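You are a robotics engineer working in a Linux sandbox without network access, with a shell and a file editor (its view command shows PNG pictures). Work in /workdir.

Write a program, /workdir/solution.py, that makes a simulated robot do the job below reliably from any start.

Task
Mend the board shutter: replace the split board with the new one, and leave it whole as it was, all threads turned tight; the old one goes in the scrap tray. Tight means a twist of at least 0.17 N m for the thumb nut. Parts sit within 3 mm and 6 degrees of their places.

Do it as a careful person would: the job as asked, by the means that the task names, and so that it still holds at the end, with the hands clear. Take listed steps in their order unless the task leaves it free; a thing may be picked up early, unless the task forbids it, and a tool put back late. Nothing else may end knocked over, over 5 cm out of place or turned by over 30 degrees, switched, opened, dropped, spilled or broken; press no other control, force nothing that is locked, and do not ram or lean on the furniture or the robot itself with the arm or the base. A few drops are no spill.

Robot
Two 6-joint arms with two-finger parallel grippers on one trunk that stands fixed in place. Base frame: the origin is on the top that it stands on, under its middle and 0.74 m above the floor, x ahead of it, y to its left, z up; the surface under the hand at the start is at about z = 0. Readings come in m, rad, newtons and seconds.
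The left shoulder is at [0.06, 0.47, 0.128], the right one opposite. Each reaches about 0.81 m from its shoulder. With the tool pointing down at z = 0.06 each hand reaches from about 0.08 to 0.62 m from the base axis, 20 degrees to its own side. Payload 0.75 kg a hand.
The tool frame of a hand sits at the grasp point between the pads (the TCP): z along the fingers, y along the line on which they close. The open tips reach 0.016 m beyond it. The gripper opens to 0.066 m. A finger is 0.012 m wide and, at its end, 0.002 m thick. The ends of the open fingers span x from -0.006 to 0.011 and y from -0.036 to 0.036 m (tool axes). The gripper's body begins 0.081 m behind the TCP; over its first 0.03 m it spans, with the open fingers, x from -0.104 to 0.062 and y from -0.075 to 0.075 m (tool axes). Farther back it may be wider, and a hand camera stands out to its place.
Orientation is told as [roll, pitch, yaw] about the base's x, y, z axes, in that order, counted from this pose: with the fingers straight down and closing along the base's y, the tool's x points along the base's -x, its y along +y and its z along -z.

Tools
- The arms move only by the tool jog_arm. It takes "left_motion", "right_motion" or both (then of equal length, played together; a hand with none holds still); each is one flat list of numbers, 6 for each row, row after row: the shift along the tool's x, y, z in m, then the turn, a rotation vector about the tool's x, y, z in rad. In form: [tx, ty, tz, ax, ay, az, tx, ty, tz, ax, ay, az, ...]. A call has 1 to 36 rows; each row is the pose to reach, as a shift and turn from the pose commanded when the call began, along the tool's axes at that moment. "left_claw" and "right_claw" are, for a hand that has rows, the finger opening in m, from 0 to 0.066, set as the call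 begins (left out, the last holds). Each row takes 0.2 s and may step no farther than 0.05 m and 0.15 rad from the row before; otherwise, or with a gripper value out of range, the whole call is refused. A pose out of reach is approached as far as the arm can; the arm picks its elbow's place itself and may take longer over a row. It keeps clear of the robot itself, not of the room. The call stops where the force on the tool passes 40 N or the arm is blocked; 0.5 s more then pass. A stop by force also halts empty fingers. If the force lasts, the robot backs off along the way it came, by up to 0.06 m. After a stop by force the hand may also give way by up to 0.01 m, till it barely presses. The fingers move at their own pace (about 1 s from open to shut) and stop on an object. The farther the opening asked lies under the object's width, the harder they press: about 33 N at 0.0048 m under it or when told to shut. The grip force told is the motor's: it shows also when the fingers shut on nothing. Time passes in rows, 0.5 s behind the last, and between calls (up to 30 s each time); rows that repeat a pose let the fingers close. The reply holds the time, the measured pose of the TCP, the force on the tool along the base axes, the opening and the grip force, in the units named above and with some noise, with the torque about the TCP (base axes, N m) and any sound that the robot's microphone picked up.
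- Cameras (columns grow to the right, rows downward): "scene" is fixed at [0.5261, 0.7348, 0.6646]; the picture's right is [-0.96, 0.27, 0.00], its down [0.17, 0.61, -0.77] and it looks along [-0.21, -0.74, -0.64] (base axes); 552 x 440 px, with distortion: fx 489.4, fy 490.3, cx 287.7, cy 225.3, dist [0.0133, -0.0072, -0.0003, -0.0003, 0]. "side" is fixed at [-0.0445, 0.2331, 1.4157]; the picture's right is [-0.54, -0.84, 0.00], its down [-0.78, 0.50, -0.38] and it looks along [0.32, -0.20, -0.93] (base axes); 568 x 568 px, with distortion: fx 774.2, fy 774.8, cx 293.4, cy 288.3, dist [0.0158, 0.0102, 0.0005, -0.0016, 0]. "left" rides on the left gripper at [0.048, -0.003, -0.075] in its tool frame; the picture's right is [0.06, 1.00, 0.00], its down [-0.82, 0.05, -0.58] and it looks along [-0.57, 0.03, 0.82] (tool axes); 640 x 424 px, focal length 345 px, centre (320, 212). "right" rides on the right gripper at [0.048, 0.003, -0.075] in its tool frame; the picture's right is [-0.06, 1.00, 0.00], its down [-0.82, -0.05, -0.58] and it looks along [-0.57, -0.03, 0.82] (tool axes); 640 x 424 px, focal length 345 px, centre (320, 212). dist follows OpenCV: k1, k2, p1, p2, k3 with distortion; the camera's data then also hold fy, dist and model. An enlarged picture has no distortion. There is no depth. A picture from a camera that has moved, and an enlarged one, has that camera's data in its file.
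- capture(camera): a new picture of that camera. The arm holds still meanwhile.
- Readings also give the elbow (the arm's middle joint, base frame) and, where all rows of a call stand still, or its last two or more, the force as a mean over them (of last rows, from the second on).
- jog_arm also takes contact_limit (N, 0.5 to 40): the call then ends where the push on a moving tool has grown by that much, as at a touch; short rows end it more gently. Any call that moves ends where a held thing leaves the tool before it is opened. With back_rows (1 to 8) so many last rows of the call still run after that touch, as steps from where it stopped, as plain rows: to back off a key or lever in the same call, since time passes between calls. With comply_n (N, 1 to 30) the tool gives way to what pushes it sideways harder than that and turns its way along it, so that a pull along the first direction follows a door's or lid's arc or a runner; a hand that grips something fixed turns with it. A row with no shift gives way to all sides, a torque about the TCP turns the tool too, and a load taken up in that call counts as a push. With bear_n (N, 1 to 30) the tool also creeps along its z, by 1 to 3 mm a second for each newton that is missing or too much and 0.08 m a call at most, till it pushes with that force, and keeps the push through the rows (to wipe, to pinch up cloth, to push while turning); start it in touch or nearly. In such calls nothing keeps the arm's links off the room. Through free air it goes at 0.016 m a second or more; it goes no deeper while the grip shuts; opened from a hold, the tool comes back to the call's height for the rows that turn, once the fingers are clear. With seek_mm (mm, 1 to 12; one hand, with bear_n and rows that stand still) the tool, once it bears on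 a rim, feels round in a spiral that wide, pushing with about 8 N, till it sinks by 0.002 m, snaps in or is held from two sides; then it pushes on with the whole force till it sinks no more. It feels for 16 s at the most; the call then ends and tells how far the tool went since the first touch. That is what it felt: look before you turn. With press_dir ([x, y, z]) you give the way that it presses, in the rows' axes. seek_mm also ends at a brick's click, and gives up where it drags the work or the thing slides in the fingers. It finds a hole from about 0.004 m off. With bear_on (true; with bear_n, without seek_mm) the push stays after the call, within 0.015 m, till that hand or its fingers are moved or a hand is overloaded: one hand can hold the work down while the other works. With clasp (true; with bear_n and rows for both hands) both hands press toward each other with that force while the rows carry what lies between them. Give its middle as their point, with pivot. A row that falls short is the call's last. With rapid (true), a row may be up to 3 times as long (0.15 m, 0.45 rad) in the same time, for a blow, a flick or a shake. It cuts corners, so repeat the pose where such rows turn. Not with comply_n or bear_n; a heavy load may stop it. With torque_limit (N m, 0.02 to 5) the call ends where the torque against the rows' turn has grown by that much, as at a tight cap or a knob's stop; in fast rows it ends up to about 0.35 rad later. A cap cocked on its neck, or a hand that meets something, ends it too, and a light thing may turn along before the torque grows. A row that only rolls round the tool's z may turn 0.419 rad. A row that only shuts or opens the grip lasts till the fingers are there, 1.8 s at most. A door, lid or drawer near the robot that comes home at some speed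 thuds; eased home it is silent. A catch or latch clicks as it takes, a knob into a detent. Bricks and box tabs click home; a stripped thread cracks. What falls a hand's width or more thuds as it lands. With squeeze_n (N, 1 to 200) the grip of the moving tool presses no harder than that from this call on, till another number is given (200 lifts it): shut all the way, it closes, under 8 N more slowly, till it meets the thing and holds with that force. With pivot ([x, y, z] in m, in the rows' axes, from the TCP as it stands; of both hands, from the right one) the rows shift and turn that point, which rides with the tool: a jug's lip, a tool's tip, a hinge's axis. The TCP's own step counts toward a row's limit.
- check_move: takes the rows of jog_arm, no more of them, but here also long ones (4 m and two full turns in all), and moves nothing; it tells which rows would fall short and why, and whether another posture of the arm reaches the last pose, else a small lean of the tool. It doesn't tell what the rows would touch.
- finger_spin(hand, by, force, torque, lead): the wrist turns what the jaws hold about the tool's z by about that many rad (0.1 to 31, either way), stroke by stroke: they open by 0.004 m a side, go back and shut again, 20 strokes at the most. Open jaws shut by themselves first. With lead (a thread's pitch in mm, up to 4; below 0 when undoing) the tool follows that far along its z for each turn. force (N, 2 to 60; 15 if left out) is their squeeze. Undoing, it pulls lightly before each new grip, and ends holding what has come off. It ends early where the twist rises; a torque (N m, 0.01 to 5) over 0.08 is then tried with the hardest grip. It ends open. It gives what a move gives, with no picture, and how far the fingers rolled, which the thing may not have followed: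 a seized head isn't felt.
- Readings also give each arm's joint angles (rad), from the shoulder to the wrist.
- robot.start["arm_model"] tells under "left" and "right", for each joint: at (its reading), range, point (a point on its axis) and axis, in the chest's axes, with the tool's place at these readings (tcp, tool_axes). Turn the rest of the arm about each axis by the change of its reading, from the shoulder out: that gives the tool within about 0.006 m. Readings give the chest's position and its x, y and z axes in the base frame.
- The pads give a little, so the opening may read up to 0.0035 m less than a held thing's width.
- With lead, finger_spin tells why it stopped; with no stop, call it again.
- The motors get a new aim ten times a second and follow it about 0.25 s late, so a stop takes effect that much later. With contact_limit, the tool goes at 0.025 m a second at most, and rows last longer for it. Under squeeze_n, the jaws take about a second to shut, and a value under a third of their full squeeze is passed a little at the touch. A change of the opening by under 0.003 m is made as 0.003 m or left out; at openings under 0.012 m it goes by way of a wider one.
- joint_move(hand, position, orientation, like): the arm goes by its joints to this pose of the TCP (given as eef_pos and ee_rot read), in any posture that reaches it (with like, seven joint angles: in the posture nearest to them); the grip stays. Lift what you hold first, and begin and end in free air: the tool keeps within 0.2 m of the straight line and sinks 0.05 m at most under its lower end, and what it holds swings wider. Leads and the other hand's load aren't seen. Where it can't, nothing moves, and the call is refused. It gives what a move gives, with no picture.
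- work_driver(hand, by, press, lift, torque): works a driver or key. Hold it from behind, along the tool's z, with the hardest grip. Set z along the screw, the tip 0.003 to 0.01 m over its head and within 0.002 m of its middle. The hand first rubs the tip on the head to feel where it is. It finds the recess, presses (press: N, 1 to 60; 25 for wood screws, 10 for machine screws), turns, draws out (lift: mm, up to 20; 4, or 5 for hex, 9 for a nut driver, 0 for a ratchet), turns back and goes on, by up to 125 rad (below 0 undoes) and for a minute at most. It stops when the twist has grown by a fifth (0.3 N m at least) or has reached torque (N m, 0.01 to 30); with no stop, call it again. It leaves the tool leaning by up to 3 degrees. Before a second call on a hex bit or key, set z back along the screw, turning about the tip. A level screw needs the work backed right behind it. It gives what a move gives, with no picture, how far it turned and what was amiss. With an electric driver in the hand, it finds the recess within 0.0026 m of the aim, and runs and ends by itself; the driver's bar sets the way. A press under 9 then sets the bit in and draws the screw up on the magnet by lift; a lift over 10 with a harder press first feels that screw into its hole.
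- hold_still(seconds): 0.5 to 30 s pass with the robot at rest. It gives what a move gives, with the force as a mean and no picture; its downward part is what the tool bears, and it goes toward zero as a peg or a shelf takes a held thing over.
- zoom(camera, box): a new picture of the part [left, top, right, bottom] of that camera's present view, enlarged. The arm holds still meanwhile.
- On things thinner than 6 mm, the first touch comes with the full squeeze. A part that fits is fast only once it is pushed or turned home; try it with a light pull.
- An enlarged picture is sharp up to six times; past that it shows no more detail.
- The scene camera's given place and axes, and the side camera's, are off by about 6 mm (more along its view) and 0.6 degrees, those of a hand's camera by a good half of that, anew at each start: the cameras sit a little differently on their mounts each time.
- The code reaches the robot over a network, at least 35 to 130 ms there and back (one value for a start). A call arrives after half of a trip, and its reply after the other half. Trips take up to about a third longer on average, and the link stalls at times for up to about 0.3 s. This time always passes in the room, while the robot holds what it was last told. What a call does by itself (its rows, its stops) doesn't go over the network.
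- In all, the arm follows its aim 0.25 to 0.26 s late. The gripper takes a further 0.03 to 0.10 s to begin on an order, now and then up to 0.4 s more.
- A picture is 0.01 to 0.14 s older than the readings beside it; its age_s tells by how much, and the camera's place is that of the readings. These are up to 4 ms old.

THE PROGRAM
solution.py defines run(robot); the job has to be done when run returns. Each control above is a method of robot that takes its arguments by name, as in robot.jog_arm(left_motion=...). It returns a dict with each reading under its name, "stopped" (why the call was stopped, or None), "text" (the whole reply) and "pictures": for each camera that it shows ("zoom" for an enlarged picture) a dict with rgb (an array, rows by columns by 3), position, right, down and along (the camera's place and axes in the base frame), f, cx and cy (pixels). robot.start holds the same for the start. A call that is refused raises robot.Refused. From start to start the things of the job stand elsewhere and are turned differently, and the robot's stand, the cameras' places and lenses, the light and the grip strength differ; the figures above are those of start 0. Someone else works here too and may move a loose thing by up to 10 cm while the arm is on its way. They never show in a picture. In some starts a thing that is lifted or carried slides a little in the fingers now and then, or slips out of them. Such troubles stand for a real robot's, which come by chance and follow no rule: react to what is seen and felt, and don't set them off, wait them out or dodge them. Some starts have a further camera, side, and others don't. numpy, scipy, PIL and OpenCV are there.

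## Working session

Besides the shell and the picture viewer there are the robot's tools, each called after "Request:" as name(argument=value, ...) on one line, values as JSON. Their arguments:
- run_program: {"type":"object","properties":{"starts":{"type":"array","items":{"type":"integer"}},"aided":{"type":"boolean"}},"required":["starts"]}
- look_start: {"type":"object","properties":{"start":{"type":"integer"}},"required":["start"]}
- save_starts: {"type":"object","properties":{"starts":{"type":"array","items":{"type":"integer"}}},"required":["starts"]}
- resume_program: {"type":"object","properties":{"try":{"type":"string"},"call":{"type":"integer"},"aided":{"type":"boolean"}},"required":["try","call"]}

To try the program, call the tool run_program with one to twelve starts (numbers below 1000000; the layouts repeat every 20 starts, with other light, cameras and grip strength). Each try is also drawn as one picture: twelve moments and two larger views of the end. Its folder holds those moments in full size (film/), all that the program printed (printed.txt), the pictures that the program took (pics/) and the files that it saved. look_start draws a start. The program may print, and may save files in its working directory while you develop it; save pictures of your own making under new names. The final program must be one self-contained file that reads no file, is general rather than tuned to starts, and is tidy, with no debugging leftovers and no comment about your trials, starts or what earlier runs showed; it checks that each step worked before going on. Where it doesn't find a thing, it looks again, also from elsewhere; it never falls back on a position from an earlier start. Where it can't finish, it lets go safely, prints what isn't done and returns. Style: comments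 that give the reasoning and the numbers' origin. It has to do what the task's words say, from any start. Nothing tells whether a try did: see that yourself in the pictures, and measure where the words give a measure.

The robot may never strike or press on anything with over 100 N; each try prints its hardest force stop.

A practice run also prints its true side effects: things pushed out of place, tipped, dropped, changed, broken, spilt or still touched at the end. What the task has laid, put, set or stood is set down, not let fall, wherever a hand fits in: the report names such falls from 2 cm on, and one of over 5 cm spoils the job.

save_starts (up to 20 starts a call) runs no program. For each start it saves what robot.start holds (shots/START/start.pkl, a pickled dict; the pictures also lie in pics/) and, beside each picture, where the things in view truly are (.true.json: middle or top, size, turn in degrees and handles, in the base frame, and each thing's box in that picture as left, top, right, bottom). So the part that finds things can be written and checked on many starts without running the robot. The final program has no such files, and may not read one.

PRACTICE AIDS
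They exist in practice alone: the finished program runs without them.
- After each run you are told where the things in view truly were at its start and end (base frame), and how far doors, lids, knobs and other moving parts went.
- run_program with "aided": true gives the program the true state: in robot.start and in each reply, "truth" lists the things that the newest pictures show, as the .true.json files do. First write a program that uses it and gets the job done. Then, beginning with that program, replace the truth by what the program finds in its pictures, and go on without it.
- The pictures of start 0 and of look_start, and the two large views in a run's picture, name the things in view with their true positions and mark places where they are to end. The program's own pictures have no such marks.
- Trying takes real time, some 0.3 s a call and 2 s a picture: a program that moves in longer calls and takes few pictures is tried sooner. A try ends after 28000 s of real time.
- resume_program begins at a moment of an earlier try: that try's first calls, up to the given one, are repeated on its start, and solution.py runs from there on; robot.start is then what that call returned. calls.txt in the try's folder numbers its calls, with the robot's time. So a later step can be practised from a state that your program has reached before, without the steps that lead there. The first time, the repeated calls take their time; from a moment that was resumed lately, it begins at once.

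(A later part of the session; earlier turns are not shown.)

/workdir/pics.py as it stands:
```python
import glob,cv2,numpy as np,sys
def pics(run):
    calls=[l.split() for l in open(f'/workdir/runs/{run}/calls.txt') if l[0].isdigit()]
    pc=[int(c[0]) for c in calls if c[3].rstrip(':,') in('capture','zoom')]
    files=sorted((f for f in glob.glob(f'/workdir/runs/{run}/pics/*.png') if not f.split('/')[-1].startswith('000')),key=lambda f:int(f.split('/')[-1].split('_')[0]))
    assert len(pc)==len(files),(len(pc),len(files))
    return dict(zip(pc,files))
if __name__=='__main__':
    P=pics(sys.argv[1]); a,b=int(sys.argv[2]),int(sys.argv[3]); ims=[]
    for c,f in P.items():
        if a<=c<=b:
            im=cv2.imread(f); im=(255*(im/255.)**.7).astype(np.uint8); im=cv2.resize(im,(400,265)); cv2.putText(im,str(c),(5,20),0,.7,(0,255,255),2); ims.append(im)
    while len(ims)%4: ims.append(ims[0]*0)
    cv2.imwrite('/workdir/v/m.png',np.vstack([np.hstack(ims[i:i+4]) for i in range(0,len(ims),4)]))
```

```bash
cd /workdir; cat dev/cfg.json; ./mk dev; cat dev/run_dev.py | sed -n 1,74p
```

```text
{"until":7,"fresh":60,"step":6,"y0":-0.055}
1785 lines dev
from dev.job import *
import traceback, json
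def run(robot):
    cfg=json.load(open('/workdir/dev/cfg.json'))
    job=None; done=0
    key='/workdir/ck/%.2f_%.4f.pkl'
    def name(r): return key%(r['time'],r['left_eef_pos'][0]+r['right_eef_pos'][1]+r['left_wrist_force'][0])
    def things(): return [job.frame,job.old,job.new,job.tray,job.dish,job.rests]+job.straps+job.nuts
    if cfg.get('fresh'):
        s0=pickle.load(open('/workdir/shots/%d/start.pkl'%cfg['fresh'],'rb'))
        robot.start.update(arm_model=s0['arm_model']); robot.start['pictures']=dict(s0['pictures'])
        job=Job(robot); done=cfg['step']
        for a in job.arms:
            a.base=inv(flat(0.3,cfg['y0'])); a.move(raised(a.where(),0.04),0.02,OPEN)
        for a in job.arms:
            a.move(job.rest_pose(a),0.035)
            a.doubt((0, 0, 0), (0.02, 0.02, 0.001), (0.001, 0.001, 0.02))
        job.frame.T=np.eye(4)
        if done==6:
            job.rests.T=flat(0,.325,.012); job.old.T=job.old.place; job.new.T=job.new.spot=flat(.171,-.22,.024)
            for t in job.nuts+job.straps[:1]: t.T=t.rest
        else:
            for t in [job.new]+job.straps+job.nuts[1:]: t.T=t.place
        for a in job.arms:
            assert a.find_mount(robot.start['pictures'])
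            for x,y in ((-0.1, 0.07), (-0.05, 0.1), (-0.12, 0.13), (0.0,0.1)): job.look_from(x,y*a.sign)
        job.tray.T=flat(.17,.235,.012); job.dish.T=flat(0,-.31,.012); job.rests.T=flat(0,.325,.012)
        if done==6:
            job.straps[1].T=flat(0.02,-0.25,0.03); job.find(job.straps[1])
        else:
            job.old.T=job.old.rest; job.nuts[0].T=job.nuts[0].rest
            if not cfg.get('study'): job.find(job.nuts[0])
        if cfg.get('flip'):
            nut=job.nuts[0]; spot=nut.spot; nut.spot=spot@pose((0,0,.016),DOWN); land=job.landing
            def landing(thing,goal,hold):
                H=land(thing,goal,hold); return raised(H,BOARD_TOP-thing.points(H@hold)[:,2].min())
            job.landing=landing
            arm=job.approach(nut,nut.rest); arm.set_fingers(0); job.lift(arm,nut); job.set_down(arm)
            nut.spot=spot; job.landing=land; job.find(nut)
        if cfg.get('study'):
            a=job.arms[1]; X=np.array(cfg['study'])
            for dx,dy,z,yaw in ((-.1,-.04,.22,0),(-.1,.04,.22,0),(0,0,.22,0),(0,0,.11,0),(0,0,.11,.8),(0,0,.11,1.57),(0,0,.11,-.8),(0,0,.11,-1.57),(0,-.05,.11,0),(0,.05,.11,0),(.03,0,.1,0)):
                job.go(a,tool_at(X[0]+dx,X[1]+dy,z,yaw),OPEN); job.look(a)
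                close=a.look_closer(X); job.link.note(cam=close.camera, tool=a.where(), things={t.name: t.T for t in job.others(None)})
            job.link.save(); return
    elif robot.start['time']>1:
        import glob
        files=[f for f in glob.glob('/workdir/ck/*.pkl') if abs(float(os.path.basename(f).split('_')[0])-robot.start['time'])<0.35]
        print(files); st=pickle.load(open(cfg.get('ck') or max(files,key=os.path.getmtime),'rb')); done=st['done']
        robot.start.update(arm_model=st['start']['arm_model']); robot.start['pictures']=dict(st['start']['pictures'])
        job=Job(robot); job.link.n=st['n']
        for a,s in zip(job.arms,st['arms']):
            a.chain.__dict__.update(s.pop('chain')); a.__dict__.update(s)
        for t,s in zip(things(),st['things']): t.T=s['T']; t.turned=s['turned']; t.tight=s['tight']
        job.new.spot=st['things'][2]['spot']
    else: job=Job(robot)
    def keep(k):
        st=dict(done=k,n=job.link.n,start=dict(arm_model=robot.start['arm_model'],pictures={c:0 for c in robot.start['pictures']}),
            arms=[{k:v for k,v in a.__dict__.items() if k not in('link','chain','held','grasp','drive','view')}|{'chain':dict(a.chain.__dict__)} for a in job.arms],
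            things=[dict(T=t.T,turned=t.turned,tight=t.tight,spot=t.spot) for t in things()])
        pickle.dump(st,open(name(job.link.last),'wb'))
    try:
        for k,(what,step,*args) in enumerate(job.steps()):
            if k<done: continue
            if k>=cfg['until']: break
            if k: keep(k)
            job.link.say('=====',k,what,'cpu %.0f'%time.process_time())
            step(*args)
        for arm in job.arms: job.withdraw(arm)
        print('done at',job.link.last['time'])
    except Exception as e:
        job.link.say(traceback.format_exc()); print('FAILED',what,repr(e))
    finally:
        job.link.save()
```

Request:
resume_program(try="033_start60", call=229)

```text
start 60: the program ran to its end; ended at 657 s after 50 calls; force stops 0; side effects: none; picture: runs/036_start60/film.png
truly, at the start (base frame, m): new board middle [0.471, -0.275, 0.031], turned -90.0 degrees; strap hinge middle [0.289, 0.05, 0.053], turned -90.0 degrees; strap hinge middle [0.289, -0.16, 0.053], turned -90.0 degrees; thumb nut middle [0.229, 0.05, 0.056], turned -90.0 degrees; thumb nut middle [0.371, 0.05, 0.056], turned -90.0 degrees; thumb nut middle [0.229, -0.16, 0.056], turned -90.0 degrees; thumb nut middle [0.371, -0.16, 0.056], turned -90.0 degrees; split board middle [0.3, -0.055, 0.037], turned -90.0 degrees; scrap top [0.47, 0.18, 0.016], turned -90.0 degrees; board shutter middle [0.3, -0.055, 0.036], turned -90.0 degrees; repair jig board middle [0.346, -0.055, 0.012], turned -90.0 degrees; scrap tray middle [0.47, 0.18, 0.027], turned -90.0 degrees; nut dish middle [0.3, -0.365, 0.019], turned -90.0 degrees; leaflet middle [0.631, -0.045, 0.133], turned -90.0 degrees
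truly, at the end (base frame, m): new board middle [0.471, -0.275, 0.031], turned -90.0 degrees; strap hinge middle [0.291, 0.269, 0.031], turned -90.0 degrees; strap hinge middle [0.314, -0.365, 0.035], turned -90.0 degrees; thumb nut middle [0.229, 0.003, 0.052], turned -113.0 degrees; thumb nut middle [0.373, 0.003, 0.052], turned -114.0 degrees; thumb nut middle [0.23, -0.116, 0.052], turned -113.0 degrees; thumb nut middle [0.372, -0.114, 0.052], turned -112.0 degrees; split board middle [0.301, -0.056, 0.037], turned -90.0 degrees; scrap top [0.47, 0.18, 0.016], turned -90.0 degrees; nut dish middle [0.3, -0.365, 0.019], turned -90.0 degrees; scrap tray middle [0.47, 0.18, 0.027], turned -90.0 degrees; board shutter middle [0.301, -0.056, 0.036], turned -90.0 degrees; repair jig board middle [0.346, -0.055, 0.012], turned -90.0 degrees
done at 656.7
```

```bash
cd /workdir; grep -n "scan\|FOUND\|chose\|LOST\|lifted" runs/036_start60/out.txt | cut -c1-200 | head; python3 thumbs.py 033_start60 v/t60.png >/dev/null; cat thumbs.py
```

```text
14:27 t602   scan right strap [('0.91', 247, 30, 15.0, -253.0, 28.0, 3), ('0.91', 247, 30, 15.0, -253.0, 28.0, 3), ('0.90', 245, 29, 15.0, -253.0, 28.0, 1)]
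15:27 t602 FOUND right strap [  15.3 -252.8   28.3   49.5   17.4    7.7]
18:29 t623   scan nut dish [('1.00', 42, 20, 1.0, -311.0, 11.0, 0), ('0.27', 14, 4, 2.0, -235.0, 11.0, 0)]
20:31 t626   scan nut dish [('1.00', 64, 24, 1.0, -309.0, 12.0, 0), ('1.00', 64, 24, 1.0, -309.0, 12.0, 0), ('1.00', 64, 24, 1.0, -309.0, 12.0, 0)]
21:31 t626 FOUND nut dish [   0.7 -309.3   12.    -0.     0.3   -1.6]
22:31 t626   chose right cost -0.11 grip 0 [-32.5   0.   12. ] lean 0 0 room 10.3
26:39 t639 lifted right strap by 13.0 [ -16.3 -253.5   51.6] 0.0296 33.3 [-0.4  0.  -2.7]
from pics import *
P=pics(sys.argv[1]); ims=[]
for c,f in P.items():
    im=cv2.imread(f); im=(255*(im/255.)**.7).astype(np.uint8); im=cv2.resize(im[:int(im.shape[0]*.8)],(200,106),interpolation=cv2.INTER_AREA); cv2.putText(im,str(c),(2,102),0,.45,(0,255,255),1); ims.append(im)
while len(ims)%9: ims.append(ims[0]*0)
cv2.imwrite(sys.argv[2],np.vstack([np.hstack(ims[i:i+9]) for i in range(0,len(ims),9)]))
```

View /workdir/v/t61.png

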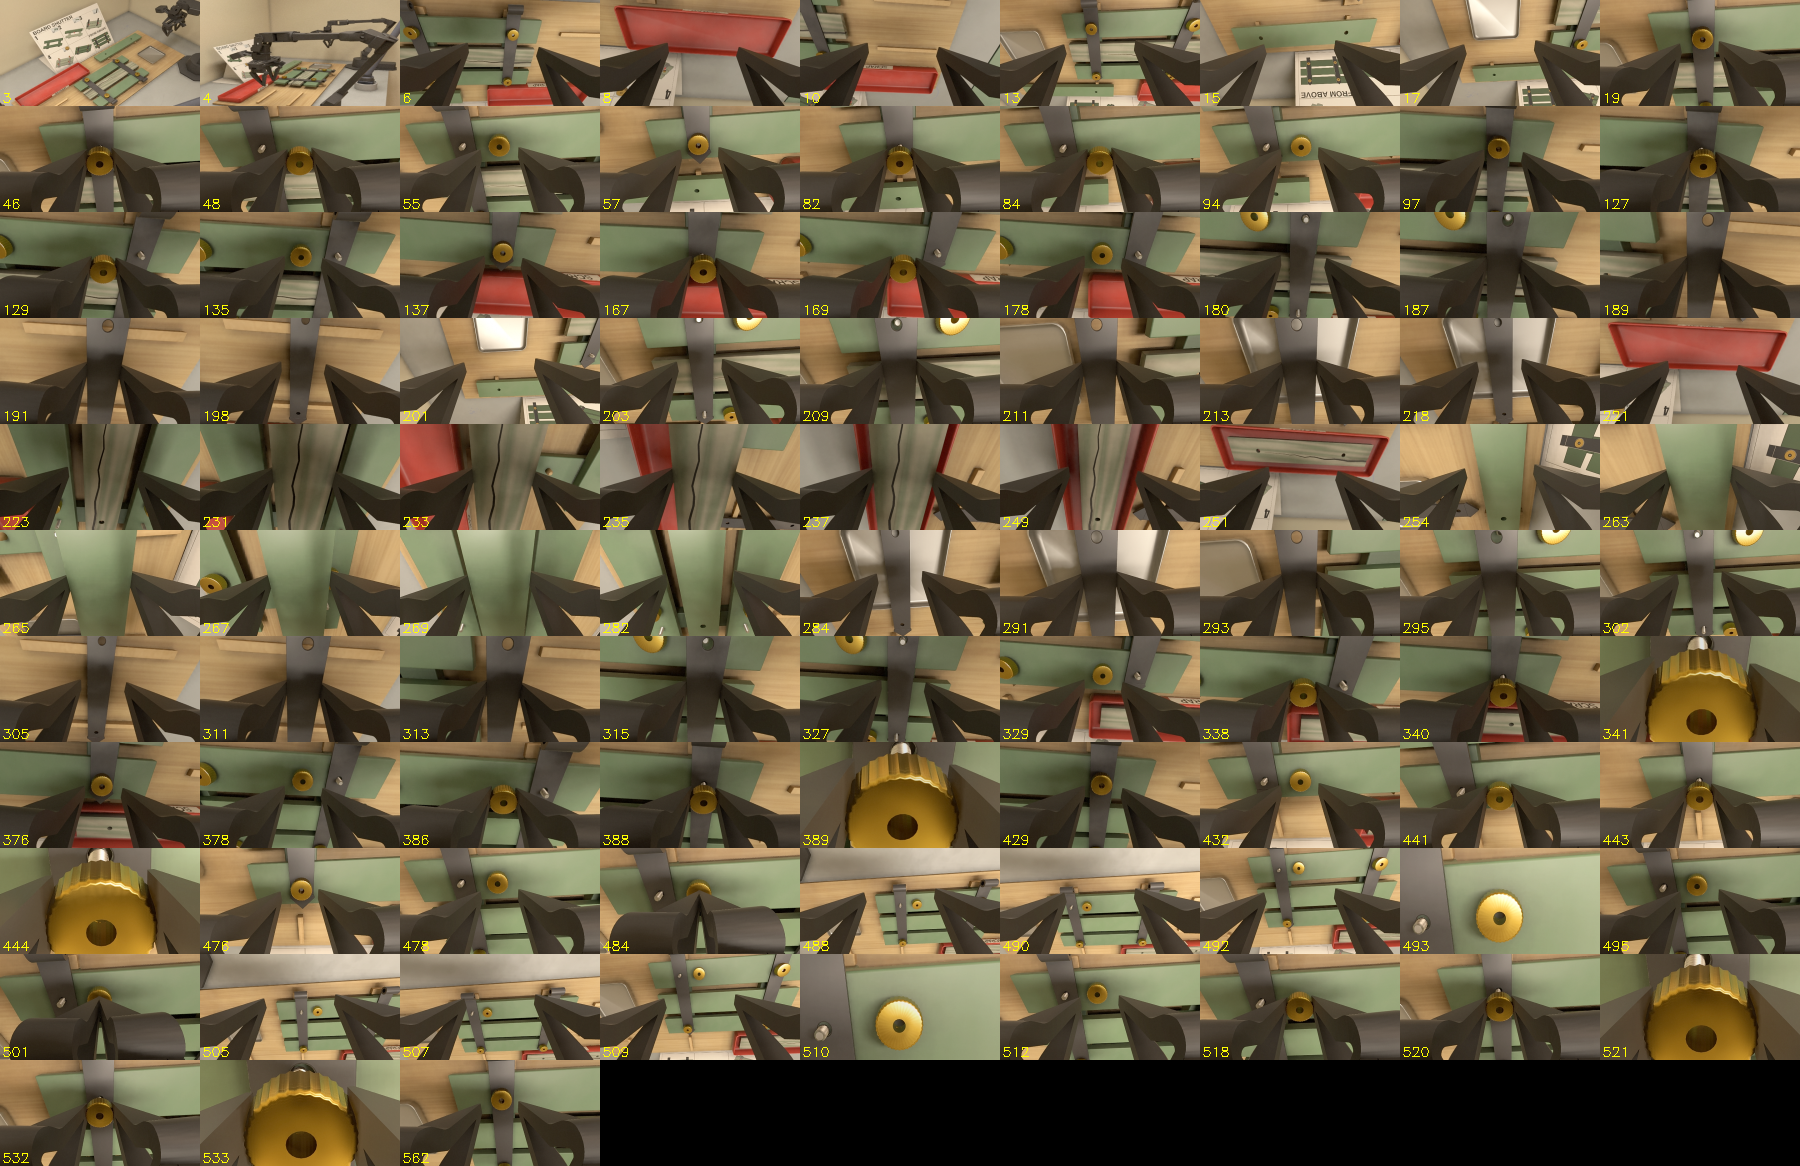

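```bash
cd /workdir; echo '{"until":99}' > dev/cfg.json; ./mk final; grep -n "# dev\|link.say\|link.note\|link.show\|pickle\|open(\|/workdir\|debug" solution.py | head; awk 'length>120' solution.py | wc -l; python3 -m pyflakes solution.py 2>&1 | head; python3 -c "import ast;ast.parse(open('solution.py').read())"; diff solution.py solution_v5.py; cp solution.py solution_v6.py; rm -rf dev_v6; cp -r dev dev_v6
```

```text
1687 lines final
0
python3.13: No module named pyflakes
1032,1037d1031
< def ranked(finds):
<     """The best fit first. A flat thing looks much the same from below, but a low fall seldom turns it over; so a
<     pose counts for less the more it is tilted, by an eighth when it is upside down."""
<     return sorted(finds, key=lambda found: found.merit * (1 - tilt_of(found.T) / np.pi / 8), reverse=True)
< 
< 
1201c1195,1196
<         finds = [best_fit(views, thing.shape, found.T, 10 * prior, screens, 15) for found in ranked(finds)[:5]]
---
>         finds = sorted(finds, key=lambda found: -found.merit)
>         finds = [best_fit(views, thing.shape, found.T, 10 * prior, screens, 15) for found in finds[:5]]
1207c1202
<             T, period = ranked(finds)[0].T, thing.shape.period
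---
>             T, period = max(finds, key=lambda found: found.merit).T, thing.shape.period
1315,1316c1310
<             # A part that is taken exactly upside down can't be turned back by leaning the hand.
<             if lean_of(start) < 50 * DEG and lean_of(goal @ grip.T) < 150 * DEG:
---
>             if lean_of(start) < 50 * DEG:
1330c1324
<             raise Trouble('no hand can take the %s as it lies' % thing.name)
---
>             raise Trouble('the %s is out of reach' % thing.name)
```

Request:
run_program(starts=[71,72,73,74,75,76,77,78,79,80,81,82])

```text
start 71: the program ran to its end; ended at 1148 s after 519 calls; force stops 0; side effects: none; picture: runs/037_start71/film.png
truly, at the start (base frame, m): new board middle [0.471, -0.275, 0.031], turned -90.0 degrees; strap hinge middle [0.289, 0.05, 0.053], turned -90.0 degrees; strap hinge middle [0.289, -0.16, 0.053], turned -90.0 degrees; thumb nut middle [0.229, 0.05, 0.056], turned -90.0 degrees; thumb nut middle [0.371, 0.05, 0.056], turned -90.0 degrees; thumb nut middle [0.229, -0.16, 0.056], turned -90.0 degrees; thumb nut middle [0.371, -0.16, 0.056], turned -90.0 degrees; split board middle [0.3, -0.055, 0.037], turned -90.0 degrees; scrap top [0.47, 0.18, 0.016], turned -90.0 degrees; board shutter middle [0.3, -0.055, 0.036], turned -90.0 degrees; repair jig board middle [0.346, -0.055, 0.012], turned -90.0 degrees; scrap tray middle [0.47, 0.18, 0.027], turned -90.0 degrees; nut dish middle [0.3, -0.365, 0.019], turned -90.0 degrees; leaflet middle [0.626, -0.055, 0.133], turned -90.0 degrees
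truly, at the end (base frame, m): new board middle [0.299, -0.054, 0.037], turned -90.0 degrees; strap hinge middle [0.288, 0.051, 0.053], turned -90.0 degrees; strap hinge middle [0.287, -0.16, 0.053], turned -90.0 degrees; thumb nut middle [0.228, 0.051, 0.056], turned -128.0 degrees; thumb nut middle [0.37, 0.05, 0.056], turned -125.0 degrees; thumb nut middle [0.228, -0.159, 0.056], turned -130.0 degrees; thumb nut middle [0.37, -0.16, 0.056], turned -126.0 degrees; split board middle [0.471, 0.181, 0.023], turned -90.0 degrees; scrap top [0.47, 0.18, 0.016], turned -90.0 degrees; nut dish middle [0.3, -0.365, 0.019], turned -90.0 degrees; roller sleeve middle [0.327, 0.682, 0.056], turned -90.0 degrees; scrap tray middle [0.47, 0.18, 0.027], turned -90.0 degrees; paint caddy middle [0.311, 0.755, 0.036], turned -90.0 degrees; board shutter middle [0.299, -0.054, 0.036], turned -90.0 degrees
The shutter is mended, and the split board lies in the scrap tray.

start 72: the program ran to its end; ended at 1246 s after 593 calls; force stops 0; side effects: none; picture: runs/037_start72/film.png
truly, at the start (base frame, m): new board middle [0.471, -0.275, 0.031], turned -90.0 degrees; strap hinge middle [0.289, 0.05, 0.053], turned -90.0 degrees; strap hinge middle [0.289, -0.16, 0.053], turned -90.0 degrees; thumb nut middle [0.229, 0.05, 0.056], turned -90.0 degrees; thumb nut middle [0.371, 0.05, 0.056], turned -90.0 degrees; thumb nut middle [0.229, -0.16, 0.056], turned -90.0 degrees; thumb nut middle [0.371, -0.16, 0.056], turned -90.0 degrees; split board middle [0.3, -0.055, 0.037], turned -90.0 degrees; scrap top [0.47, 0.18, 0.016], turned -90.0 degrees; board shutter middle [0.3, -0.055, 0.036], turned -90.0 degrees; repair jig board middle [0.346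, -0.055, 0.012], turned -90.0 degrees; nut dish middle [0.3, -0.365, 0.019], turned -90.0 degrees; scrap tray middle [0.47, 0.18, 0.027], turned -90.0 degrees; leaflet middle [0.626, -0.055, 0.133], turned -90.0 degrees
truly, at the end (base frame, m): new board middle [0.301, -0.055, 0.037], turned -90.0 degrees; strap hinge middle [0.29, 0.05, 0.053], turned -91.0 degrees; strap hinge middle [0.288, -0.161, 0.053], turned -90.0 degrees; thumb nut middle [0.23, 0.05, 0.056], turned -125.0 degrees; thumb nut middle [0.372, 0.049, 0.056], turned 55.0 degrees; thumb nut middle [0.228, -0.16, 0.056], turned -127.0 degrees; thumb nut middle [0.37, -0.161, 0.056], turned -123.0 degrees; split board middle [0.47, 0.183, 0.023], turned -90.0 degrees; scrap top [0.47, 0.18, 0.016], turned -90.0 degrees; nut dish middle [0.3, -0.365, 0.019], turned -90.0 degrees; roller sleeve middle [0.327, 0.682, 0.056], turned -90.0 degrees; blue tester pot middle [0.181, 0.682, 0.034], turned 0.0 degrees; purple edging tape middle [0.254, 0.715, 0.018], turned -90.0 degrees; roller sleeve middle [0.327, 0.755, 0.056], turned -90.0 degrees; sanding sponge middle [0.181, 0.755, 0.044], turned -180.0 degrees; paint caddy middle [0.311, 0.755, 0.036], turned -90.0 degrees
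The shutter is mended, and the split board lies in the scrap tray.

start 73: the program ran to its end; ended at 1205 s after 551 calls; force stops 0; side effects: none; picture: runs/037_start73/film.png
truly, at the start (base frame, m): new board middle [0.471, -0.275, 0.031], turned -90.0 degrees; strap hinge middle [0.289, 0.05, 0.053], turned -90.0 degrees; strap hinge middle [0.289, -0.16, 0.053], turned -90.0 degrees; thumb nut middle [0.229, 0.05, 0.056], turned -90.0 degrees; thumb nut middle [0.371, 0.05, 0.056], turned -90.0 degrees; thumb nut middle [0.229, -0.16, 0.056], turned -90.0 degrees; thumb nut middle [0.371, -0.16, 0.056], turned -90.0 degrees; split board middle [0.3, -0.055, 0.037], turned -90.0 degrees; scrap top [0.47, 0.18, 0.016], turned -90.0 degrees; board shutter middle [0.3, -0.055, 0.036], turned -90.0 degrees; nut dish middle [0.3, -0.365, 0.019], turned -90.0 degrees; scrap tray middle [0.47, 0.18, 0.027], turned -90.0 degrees; repair jig board middle [0.346, -0.055, 0.012], turned -90.0 degrees; leaflet middle [0.626, -0.055, 0.133], turned -90.0 degrees
truly, at the end (base frame, m): new board middle [0.3, -0.053, 0.037], turned -90.0 degrees; strap hinge middle [0.288, 0.051, 0.053], turned -90.0 degrees; strap hinge middle [0.289, -0.159, 0.053], turned -90.0 degrees; thumb nut middle [0.229, 0.051, 0.056], turned -130.0 degrees; thumb nut middle [0.371, 0.051, 0.056], turned -130.0 degrees; thumb nut middle [0.228, -0.159, 0.056], turned -126.0 degrees; thumb nut middle [0.37, -0.159, 0.056], turned -128.0 degrees; split board middle [0.472, 0.182, 0.023], turned -90.0 degrees; scrap top [0.47, 0.18, 0.016], turned -90.0 degrees; nut dish middle [0.3, -0.365, 0.019], turned -90.0 degrees; scrap tray middle [0.47, 0.18, 0.027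], turned -90.0 degrees; paint caddy middle [0.311, 0.755, 0.036], turned -90.0 degrees; board shutter middle [0.299, -0.054, 0.036], turned -90.0 degrees; repair jig board middle [0.346, -0.055, 0.012], turned -90.0 degrees
The shutter is mended, and the split board lies in the scrap tray.

start 74: the program ran to its end; ended at 1149 s after 524 calls; force stops 0; side effects: none; picture: runs/037_start74/film.png
truly, at the start (base frame, m): new board middle [0.471, -0.275, 0.031], turned -90.0 degrees; strap hinge middle [0.289, 0.05, 0.053], turned -90.0 degrees; strap hinge middle [0.289, -0.16, 0.053], turned -90.0 degrees; thumb nut middle [0.229, 0.05, 0.056], turned -90.0 degrees; thumb nut middle [0.371, 0.05, 0.056], turned -90.0 degrees; thumb nut middle [0.229, -0.16, 0.056], turned -90.0 degrees; thumb nut middle [0.371, -0.16, 0.056], turned -90.0 degrees; split board middle [0.3, -0.055, 0.037], turned -90.0 degrees; scrap top [0.47, 0.18, 0.016], turned -90.0 degrees; board shutter middle [0.3, -0.055, 0.036], turned -90.0 degrees; repair jig board middle [0.346, -0.055, 0.012], turned -90.0 degrees; nut dish middle [0.3, -0.365, 0.019], turned -90.0 degrees; scrap tray middle [0.47, 0.18, 0.027], turned -90.0 degrees; leaflet middle [0.626, -0.055, 0.133], turned -90.0 degrees
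truly, at the end (base frame, m): new board middle [0.3, -0.054, 0.037], turned -90.0 degrees; strap hinge middle [0.29, 0.05, 0.053], turned -90.0 degrees; strap hinge middle [0.289, -0.159, 0.053], turned -90.0 degrees; thumb nut middle [0.23, 0.051, 0.056], turned -126.0 degrees; thumb nut middle [0.372, 0.05, 0.056], turned -128.0 degrees; thumb nut middle [0.228, -0.159, 0.056], turned -127.0 degrees; thumb nut middle [0.37, -0.16, 0.056], turned -123.0 degrees; split board middle [0.471, 0.179, 0.023], turned -90.0 degrees; scrap top [0.47, 0.18, 0.016], turned -90.0 degrees; nut dish middle [0.3, -0.365, 0.019], turned -90.0 degrees; scrap tray middle [0.47, 0.18, 0.027], turned -90.0 degrees; board shutter middle [0.3, -0.055, 0.036], turned -90.0 degrees; repair jig board middle [0.346, -0.055, 0.012], turned -90.0 degrees
The shutter is mended, and the split board lies in the scrap tray.

start 75: the program ran to its end; ended at 1112 s after 505 calls; force stops 0; side effects: none; picture: runs/037_start75/film.png
truly, at the start (base frame, m): new board middle [0.471, -0.275, 0.031], turned -90.0 degrees; strap hinge middle [0.289, 0.05, 0.053], turned -90.0 degrees; strap hinge middle [0.289, -0.16, 0.053], turned -90.0 degrees; thumb nut middle [0.229, 0.05, 0.056], turned -90.0 degrees; thumb nut middle [0.371, 0.05, 0.056], turned -90.0 degrees; thumb nut middle [0.229, -0.16, 0.056], turned -90.0 degrees; thumb nut middle [0.371, -0.16, 0.056], turned -90.0 degrees; split board middle [0.3, -0.055, 0.037], turned -90.0 degrees; scrap top [0.47, 0.18, 0.016], turned -90.0 degrees; board shutter middle [0.3, -0.055, 0.036], turned -90.0 degrees; scrap tray middle [0.47, 0.18, 0.027], turned -90.0 degrees; repair jig board middle [0.346,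 -0.055, 0.012], turned -90.0 degrees; nut dish middle [0.3, -0.365, 0.019], turned -90.0 degrees; leaflet middle [0.626, -0.055, 0.133], turned -90.0 degrees
truly, at the end (base frame, m): new board middle [0.3, -0.054, 0.037], turned -90.0 degrees; strap hinge middle [0.289, 0.049, 0.053], turned -91.0 degrees; strap hinge middle [0.288, -0.159, 0.053], turned -90.0 degrees; thumb nut middle [0.229, 0.05, 0.056], turned -126.0 degrees; thumb nut middle [0.371, 0.049, 0.056], turned -125.0 degrees; thumb nut middle [0.228, -0.16, 0.056], turned -128.0 degrees; thumb nut middle [0.37, -0.161, 0.056], turned -125.0 degrees; split board middle [0.471, 0.182, 0.023], turned -90.0 degrees; nut dish middle [0.3, -0.365, 0.019], turned -90.0 degrees; scrap tray middle [0.47, 0.18, 0.027], turned -90.0 degrees; paint caddy middle [0.311, 0.755, 0.036], turned -90.0 degrees; board shutter middle [0.3, -0.055, 0.036], turned -90.0 degrees; repair jig board middle [0.346, -0.055, 0.012], turned -90.0 degrees
The shutter is mended, and the split board lies in the scrap tray.

start 76: the program ran to its end; ended at 1136 s after 526 calls; force stops 0; side effects: none; picture: runs/037_start76/film.png
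truly, at the start (base frame, m): new board middle [0.471, -0.275, 0.031], turned -90.0 degrees; strap hinge middle [0.289, 0.05, 0.053], turned -90.0 degrees; strap hinge middle [0.289, -0.16, 0.053], turned -90.0 degrees; thumb nut middle [0.229, 0.05, 0.056], turned -90.0 degrees; thumb nut middle [0.371, 0.05, 0.056], turned -90.0 degrees; thumb nut middle [0.229, -0.16, 0.056], turned -90.0 degrees; thumb nut middle [0.371, -0.16, 0.056], turned -90.0 degrees; split board middle [0.3, -0.055, 0.037], turned -90.0 degrees; scrap top [0.47, 0.18, 0.016], turned -90.0 degrees; board shutter middle [0.3, -0.055, 0.036], turned -90.0 degrees; repair jig board middle [0.346, -0.055, 0.012], turned -90.0 degrees; scrap tray middle [0.47, 0.18, 0.027], turned -90.0 degrees; leaflet middle [0.626, -0.055, 0.133], turned -90.0 degrees; nut dish middle [0.3, -0.365, 0.019], turned -90.0 degrees
truly, at the end (base frame, m): new board middle [0.3, -0.056, 0.037], turned -90.0 degrees; strap hinge middle [0.289, 0.049, 0.053], turned -90.0 degrees; strap hinge middle [0.289, -0.159, 0.053], turned -90.0 degrees; thumb nut middle [0.229, 0.05, 0.056], turned -127.0 degrees; thumb nut middle [0.371, 0.049, 0.056], turned -124.0 degrees; thumb nut middle [0.228, -0.16, 0.056], turned -128.0 degrees; thumb nut middle [0.37, -0.161, 0.056], turned -126.0 degrees; split board middle [0.472, 0.18, 0.023], turned -90.0 degrees; scrap top [0.47, 0.18, 0.016], turned -90.0 degrees; nut dish middle [0.3, -0.365, 0.019], turned -90.0 degrees; roller sleeve middle [0.327, 0.682, 0.056], turned -90.0 degrees; blue tester pot middle [0.181, 0.682, 0.034], turned 0.0 degrees; purple edging tape middle [0.254, 0.715, 0.018], turned -90.0 degrees; roller sleeve middle [0.327, 0.755, 0.056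], turned -90.0 degrees; sanding sponge middle [0.181, 0.755, 0.044], turned -180.0 degrees; scrap tray middle [0.47, 0.18, 0.027], turned -90.0 degrees
The shutter is mended, and the split board lies in the scrap tray.

start 77: the program ran to its end; ended at 1147 s after 499 calls; force stops 0; side effects: none; picture: runs/037_start77/film.png
truly, at the start (base frame, m): new board middle [0.471, -0.275, 0.031], turned -90.0 degrees; strap hinge middle [0.289, 0.05, 0.053], turned -90.0 degrees; strap hinge middle [0.289, -0.16, 0.053], turned -90.0 degrees; thumb nut middle [0.229, 0.05, 0.056], turned -90.0 degrees; thumb nut middle [0.371, 0.05, 0.056], turned -90.0 degrees; thumb nut middle [0.229, -0.16, 0.056], turned -90.0 degrees; thumb nut middle [0.371, -0.16, 0.056], turned -90.0 degrees; split board middle [0.3, -0.055, 0.037], turned -90.0 degrees; scrap top [0.47, 0.18, 0.016], turned -90.0 degrees; board shutter middle [0.3, -0.055, 0.036], turned -90.0 degrees; scrap tray middle [0.47, 0.18, 0.027], turned -90.0 degrees; repair jig board middle [0.346, -0.055, 0.012], turned -90.0 degrees; nut dish middle [0.3, -0.365, 0.019], turned -90.0 degrees; leaflet middle [0.626, -0.055, 0.133], turned -90.0 degrees
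truly, at the end (base frame, m): new board middle [0.3, -0.055, 0.037], turned -90.0 degrees; strap hinge middle [0.29, 0.05, 0.053], turned -90.0 degrees; strap hinge middle [0.288, -0.16, 0.053], turned -90.0 degrees; thumb nut middle [0.229, 0.05, 0.056], turned -125.0 degrees; thumb nut middle [0.371, 0.051, 0.056], turned 149.0 degrees; thumb nut middle [0.229, -0.16, 0.056], turned -127.0 degrees; thumb nut middle [0.371, -0.159, 0.056], turned -128.0 degrees; split board middle [0.469, 0.179, 0.023], turned -90.0 degrees; scrap top [0.47, 0.18, 0.016], turned -90.0 degrees; nut dish middle [0.3, -0.365, 0.019], turned -90.0 degrees; paint caddy middle [0.311, 0.755, 0.036], turned -90.0 degrees; scrap tray middle [0.47, 0.18, 0.027], turned -90.0 degrees; board shutter middle [0.3, -0.054, 0.036], turned -90.0 degrees; repair jig board middle [0.346, -0.055, 0.012], turned -90.0 degrees
The shutter is mended, and the split board lies in the scrap tray.

start 78: the program ran to its end; ended at 1189 s after 563 calls; force stops 0; side effects: none; picture: runs/037_start78/film.png
truly, at the start (base frame, m): new board middle [0.471, -0.275, 0.031], turned -90.0 degrees; strap hinge middle [0.289, 0.05, 0.053], turned -90.0 degrees; strap hinge middle [0.289, -0.16, 0.053], turned -90.0 degrees; thumb nut middle [0.229, 0.05, 0.056], turned -90.0 degrees; thumb nut middle [0.371, 0.05, 0.056], turned -90.0 degrees; thumb nut middle [0.229, -0.16, 0.056], turned -90.0 degrees; thumb nut middle [0.371, -0.16, 0.056], turned -90.0 degrees; split board middle [0.3, -0.055, 0.037], turned -90.0 degrees; scrap top [0.47, 0.18, 0.016], turned -90.0 degrees; board shutter middle [0.3, -0.055, 0.036], turned -90.0 degrees; repair jig board middle [0.346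, -0.055, 0.012], turned -90.0 degrees; nut dish middle [0.3, -0.365, 0.019], turned -90.0 degrees; scrap tray middle [0.47, 0.18, 0.027], turned -90.0 degrees; leaflet middle [0.626, -0.055, 0.133], turned -90.0 degrees
truly, at the end (base frame, m): new board middle [0.3, -0.053, 0.037], turned -90.0 degrees; strap hinge middle [0.29, 0.05, 0.053], turned -90.0 degrees; strap hinge middle [0.288, -0.158, 0.053], turned -90.0 degrees; thumb nut middle [0.229, 0.051, 0.056], turned -128.0 degrees; thumb nut middle [0.371, 0.051, 0.056], turned -126.0 degrees; thumb nut middle [0.228, -0.159, 0.056], turned -127.0 degrees; thumb nut middle [0.37, -0.159, 0.056], turned -124.0 degrees; split board middle [0.471, 0.18, 0.023], turned -90.0 degrees; scrap top [0.47, 0.18, 0.016], turned -90.0 degrees; nut dish middle [0.3, -0.365, 0.019], turned -90.0 degrees; scrap tray middle [0.47, 0.18, 0.027], turned -90.0 degrees; board shutter middle [0.3, -0.054, 0.036], turned -90.0 degrees; repair jig board middle [0.346, -0.055, 0.012], turned -90.0 degrees
The shutter is mended, and the split board lies in the scrap tray.

start 79: the program ran to its end; ended at 1249 s after 577 calls; force stops 0; side effects: none; picture: runs/037_start79/film.png
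truly, at the start (base frame, m): new board middle [0.471, -0.275, 0.031], turned -90.0 degrees; strap hinge middle [0.289, 0.05, 0.053], turned -90.0 degrees; strap hinge middle [0.289, -0.16, 0.053], turned -90.0 degrees; thumb nut middle [0.229, 0.05, 0.056], turned -90.0 degrees; thumb nut middle [0.371, 0.05, 0.056], turned -90.0 degrees; thumb nut middle [0.229, -0.16, 0.056], turned -90.0 degrees; thumb nut middle [0.371, -0.16, 0.056], turned -90.0 degrees; split board middle [0.3, -0.055, 0.037], turned -90.0 degrees; scrap top [0.47, 0.18, 0.016], turned -90.0 degrees; nut dish middle [0.3, -0.365, 0.019], turned -90.0 degrees; board shutter middle [0.3, -0.055, 0.036], turned -90.0 degrees; repair jig board middle [0.346, -0.055, 0.012], turned -90.0 degrees; scrap tray middle [0.47, 0.18, 0.027], turned -90.0 degrees; leaflet middle [0.626, -0.055, 0.133], turned -90.0 degrees
truly, at the end (base frame, m): new board middle [0.3, -0.055, 0.037], turned -90.0 degrees; strap hinge middle [0.289, 0.05, 0.053], turned -91.0 degrees; strap hinge middle [0.289, -0.159, 0.053], turned -90.0 degrees; thumb nut middle [0.229, 0.05, 0.056], turned -126.0 degrees; thumb nut middle [0.371, 0.05, 0.056], turned -122.0 degrees; thumb nut middle [0.228, -0.16, 0.056], turned -127.0 degrees; thumb nut middle [0.37, -0.16, 0.056], turned -126.0 degrees; split board middle [0.471, 0.183, 0.023], turned -90.0 degrees; scrap top [0.47, 0.18, 0.016], turned -90.0 degrees; nut dish middle [0.3, -0.365, 0.019], turned -90.0 degrees; scrap tray middle [0.47, 0.18, 0.027], turned -90.0 degrees; board shutter middle [0.299, -0.055, 0.036], turned -90.0 degrees; repair jig board middle [0.346, -0.055, 0.012], turned -90.0 degrees
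The shutter is mended, and the split board lies in the scrap tray.

start 80: the program ran to its end; ended at 1228 s after 573 calls; force stops 0; side effects: none; picture: runs/037_start80/film.png
truly, at the start (base frame, m): new board middle [0.471, -0.275, 0.031], turned -90.0 degrees; strap hinge middle [0.289, 0.05, 0.053], turned -90.0 degrees; strap hinge middle [0.289, -0.16, 0.053], turned -90.0 degrees; thumb nut middle [0.229, 0.05, 0.056], turned -90.0 degrees; thumb nut middle [0.371, 0.05, 0.056], turned -90.0 degrees; thumb nut middle [0.229, -0.16, 0.056], turned -90.0 degrees; thumb nut middle [0.371, -0.16, 0.056], turned -90.0 degrees; split board middle [0.3, -0.055, 0.037], turned -90.0 degrees; scrap top [0.47, 0.18, 0.016], turned -90.0 degrees; board shutter middle [0.3, -0.055, 0.036], turned -90.0 degrees; repair jig board middle [0.346, -0.055, 0.012], turned -90.0 degrees; scrap tray middle [0.47, 0.18, 0.027], turned -90.0 degrees; leaflet middle [0.631, -0.045, 0.133], turned -90.0 degrees; nut dish middle [0.3, -0.365, 0.019], turned -90.0 degrees
truly, at the end (base frame, m): new board middle [0.299, -0.055, 0.037], turned -90.0 degrees; strap hinge middle [0.288, 0.05, 0.053], turned -91.0 degrees; strap hinge middle [0.289, -0.16, 0.053], turned -90.0 degrees; thumb nut middle [0.228, 0.05, 0.056], turned -125.0 degrees; thumb nut middle [0.37, 0.05, 0.056], turned -171.0 degrees; thumb nut middle [0.228, -0.16, 0.056], turned -126.0 degrees; thumb nut middle [0.37, -0.16, 0.056], turned -139.0 degrees; split board middle [0.47, 0.183, 0.023], turned -90.0 degrees; scrap top [0.47, 0.18, 0.016], turned -90.0 degrees; nut dish middle [0.3, -0.365, 0.019], turned -90.0 degrees; roller sleeve middle [0.327, 0.682, 0.056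], turned -90.0 degrees; scrap tray middle [0.47, 0.18, 0.027], turned -90.0 degrees; paint caddy middle [0.311, 0.755, 0.036], turned -90.0 degrees; board shutter middle [0.299, -0.055, 0.036], turned -90.0 degrees; repair jig board middle [0.346, -0.055, 0.012], turned -90.0 degrees
The shutter is mended, and the split board lies in the scrap tray.

start 81: the program ran to its end; ended at 1186 s after 520 calls; force stops 0; side effects: none; picture: runs/037_start81/film.png
truly, at the start (base frame, m): new board middle [0.471, -0.275, 0.031], turned -90.0 degrees; strap hinge middle [0.289, 0.05, 0.053], turned -90.0 degrees; strap hinge middle [0.289, -0.16, 0.053], turned -90.0 degrees; thumb nut middle [0.229, 0.05, 0.056], turned -90.0 degrees; thumb nut middle [0.371, 0.05, 0.056], turned -90.0 degrees; thumb nut middle [0.229, -0.16, 0.056], turned -90.0 degrees; thumb nut middle [0.371, -0.16, 0.056], turned -90.0 degrees; split board middle [0.3, -0.055, 0.037], turned -90.0 degrees; scrap top [0.47, 0.18, 0.016], turned -90.0 degrees; board shutter middle [0.3, -0.055, 0.036], turned -90.0 degrees; repair jig board middle [0.346, -0.055, 0.012], turned -90.0 degrees; scrap tray middle [0.47, 0.18, 0.027], turned -90.0 degrees; nut dish middle [0.3, -0.365, 0.019], turned -90.0 degrees; leaflet middle [0.629, -0.092, 0.133], turned -91.0 degrees
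truly, at the end (base frame, m): new board middle [0.3, -0.055, 0.037], turned -90.0 degrees; strap hinge middle [0.29, 0.049, 0.053], turned -90.0 degrees; strap hinge middle [0.29, -0.159, 0.053], turned -90.0 degrees; thumb nut middle [0.23, 0.05, 0.056], turned -128.0 degrees; thumb nut middle [0.372, 0.05, 0.056], turned -125.0 degrees; thumb nut middle [0.229, -0.16, 0.056], turned -129.0 degrees; thumb nut middle [0.371, -0.16, 0.056], turned -127.0 degrees; split board middle [0.471, 0.181, 0.023], turned -91.0 degrees; scrap top [0.47, 0.18, 0.016], turned -90.0 degrees; nut dish middle [0.3, -0.365, 0.019], turned -90.0 degrees; scrap tray middle [0.47, 0.18, 0.027], turned -90.0 degrees; board shutter middle [0.3, -0.055, 0.036], turned -90.0 degrees; repair jig board middle [0.346, -0.055, 0.012], turned -90.0 degrees
The shutter is mended, and the split board lies in the scrap tray.

start 82: the program ran to its end; ended at 1182 s after 529 calls; force stops 0; side effects: none; picture: runs/037_start82/film.png
truly, at the start (base frame, m): new board middle [0.471, -0.225, 0.031], turned -90.0 degrees; strap hinge middle [0.289, 0.1, 0.053], turned -90.0 degrees; strap hinge middle [0.289, -0.11, 0.053], turned -90.0 degrees; thumb nut middle [0.229, 0.1, 0.056], turned -90.0 degrees; thumb nut middle [0.371, 0.1, 0.056], turned -90.0 degrees; thumb nut middle [0.229, -0.11, 0.056], turned -90.0 degrees; thumb nut middle [0.371, -0.11, 0.056], turned -90.0 degrees; split board middle [0.3, -0.005, 0.037], turned -90.0 degrees; scrap top [0.47, 0.23, 0.016], turned -90.0 degrees; board shutter middle [0.3, -0.005, 0.036], turned -90.0 degrees; repair jig board middle [0.346, -0.005, 0.012], turned -90.0 degrees; scrap tray middle [0.47, 0.23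, 0.027], turned -90.0 degrees; nut dish middle [0.3, -0.315, 0.019], turned -90.0 degrees; leaflet middle [0.626, -0.005, 0.133], turned -90.0 degrees
truly, at the end (base frame, m): new board middle [0.301, -0.004, 0.037], turned -90.0 degrees; strap hinge middle [0.289, 0.1, 0.053], turned -90.0 degrees; strap hinge middle [0.289, -0.109, 0.053], turned -90.0 degrees; thumb nut middle [0.229, 0.1, 0.056], turned -126.0 degrees; thumb nut middle [0.371, 0.101, 0.056], turned -126.0 degrees; thumb nut middle [0.229, -0.11, 0.056], turned -127.0 degrees; thumb nut middle [0.371, -0.109, 0.056], turned -126.0 degrees; split board middle [0.472, 0.232, 0.023], turned -90.0 degrees; scrap top [0.47, 0.23, 0.016], turned -90.0 degrees; nut dish middle [0.3, -0.315, 0.019], turned -90.0 degrees; scrap tray middle [0.47, 0.23, 0.027], turned -90.0 degrees
The shutter is mended, and the split board lies in the scrap tray.
```

```bash
cd /workdir; cmp solution.py solution_v6.py && echo same; ls runs/037_start72 | head; head -c 900 runs/037_start72/calls.txt; echo; cat runs/037_start72/printed.txt; cat pics.py; cat rep.py | head -40
```

```text
same
calls.txt
film
film.png
pics
printed.txt
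solution.py
1 3.7 s jog_arm
2 6.2 s jog_arm
3 6.3 s capture
4 6.4 s capture
5 11.8 s jog_arm
6 11.8 s capture
7 16.0 s jog_arm
8 16.0 s capture
9 19.4 s jog_arm
10 19.5 s capture
11 22.8 s jog_arm
12 26.8 s jog_arm
13 26.9 s capture
14 31.0 s jog_arm
15 31.1 s capture
16 34.4 s jog_arm
17 34.5 s capture
18 53.3 s jog_arm
19 53.4 s capture
20 55.0 s jog_arm
21 56.2 s jog_arm
22 58.0 s jog_arm
23 59.1 s jog_arm
24 62.1 s jog_arm
25 65.9 s jog_arm
26 67.0 s jog_arm
27 70.8 s jog_arm
28 75.0 s jog_arm
29 78.8 s jog_arm
30 82.5 s jog_arm
31 86.3 s jog_arm
32 90.5 s jog_arm
33 94.3 s jog_arm
34 98.2 s jog_arm
35 99.3 s jog_arm
36 100.5 s jog_arm
37 104.3 s jog_arm
38 108.5 s jog_arm
39 112.5 s jog_arm
40 116.3 s jog_arm
41 120.3 s jog_arm
42 124.0 s jog_arm
43 125.2 s jog_arm
44 126.4 s jog_arm
45 128.6 s jog_arm
46 130.8 s jog_arm
47 130.8 s capture
48 134.1 s jog_arm
49 134.2 s capture
50 136.0 s jog_ar
The shutter is mended, and the split board lies in the scrap tray.
import glob,cv2,numpy as np,sys
def pics(run):
    calls=[l.split() for l in open(f'/workdir/runs/{run}/calls.txt') if l[0].isdigit()]
    pc=[int(c[0]) for c in calls if c[3].rstrip(':,') in('capture','zoom')]
    files=sorted((f for f in glob.glob(f'/workdir/runs/{run}/pics/*.png') if not f.split('/')[-1].startswith('000')),key=lambda f:int(f.split('/')[-1].split('_')[0]))
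    assert len(pc)==len(files),(len(pc),len(files))
    return dict(zip(pc,files))
if __name__=='__main__':
    P=pics(sys.argv[1]); a,b=int(sys.argv[2]),int(sys.argv[3]); ims=[]
    for c,f in P.items():
        if a<=c<=b:
            im=cv2.imread(f); im=(255*(im/255.)**.7).astype(np.uint8); im=cv2.resize(im,(400,265)); cv2.putText(im,str(c),(5,20),0,.7,(0,255,255),2); ims.append(im)
    while len(ims)%4: ims.append(ims[0]*0)
    cv2.imwrite('/workdir/v/m.png',np.vstack([np.hstack(ims[i:i+4]) for i in range(0,len(ims),4)]))
"""Short report of the runs that match a glob: oddities only."""
import sys,re,glob,numpy as np
def arr(s): return np.array(s.split(),float)
for d in sorted(glob.glob('runs/'+sys.argv[1]+'*'),key=lambda d:(d[:8],int(d.split('start')[-1].split('_')[0]))):
    try: L=open(d+'/out.txt').read().split('\n')
    except Exception: print(d,'no log'); continue
    print('#####',d,open(d+'/printed.txt').read().strip()[-150:])
    tries={}
    for l in L:
        odd=False
        if m:=re.search(r'confirm .*? (\d\.\d\d) (\d+) change \[(.*?)\]',l): odd=float(m[1])<.72 or np.abs(arr(m[3])[:3]).max()>3.5
        elif m:=re.search(r'hold .*? (\d\.\d\d) (\d+) change \[(.*?)\]',l): odd=float(m[1])<.72 or np.abs(arr(m[3])[:3]).max()>2 or abs(arr(m[3])[4])>45
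        elif m:=re.search(r'fix \w+ (\d\.\d\d) (\d+) px (\S+) surprise \[(.*?)\]',l): odd=(float(m[1])<.7 and int(m[2])>20) or (np.abs(arr(m[4])).max()>2.5 and float(m[3])<15)
        elif m:=re.search(r'PRESSED (.*?) (\d+) \[',l): tries[m[1]]=tries.get(m[1],0)+1
        elif '   !' in l: odd='torque grew' not in l
        elif re.search(r'LOST|NOT |NO |Trouble|Error|ODD',l): odd=True
        if odd: print(l[:int(sys.argv[2]) if len(sys.argv)>2 else 190])
    print('presses',list(tries.values()))
```

```bash
cd /workdir; for s in 71 72 73 74 75 76 77 78 79 80 81 82; do python3 thumbs.py 037_start$s v/t$s.png >/dev/null; echo $s pics $(ls runs/037_start$s/pics/*.png | wc -l) zooms $(ls runs/037_start$s/pics/*zoom*.png | wc -l); done
```

```text
71 pics 84 zooms 4
72 pics 104 zooms 9
73 pics 88 zooms 5
74 pics 85 zooms 5
75 pics 88 zooms 5
76 pics 85 zooms 4
77 pics 85 zooms 4
78 pics 89 zooms 6
79 pics 91 zooms 6
80 pics 101 zooms 8
81 pics 84 zooms 4
82 pics 85 zooms 5
```

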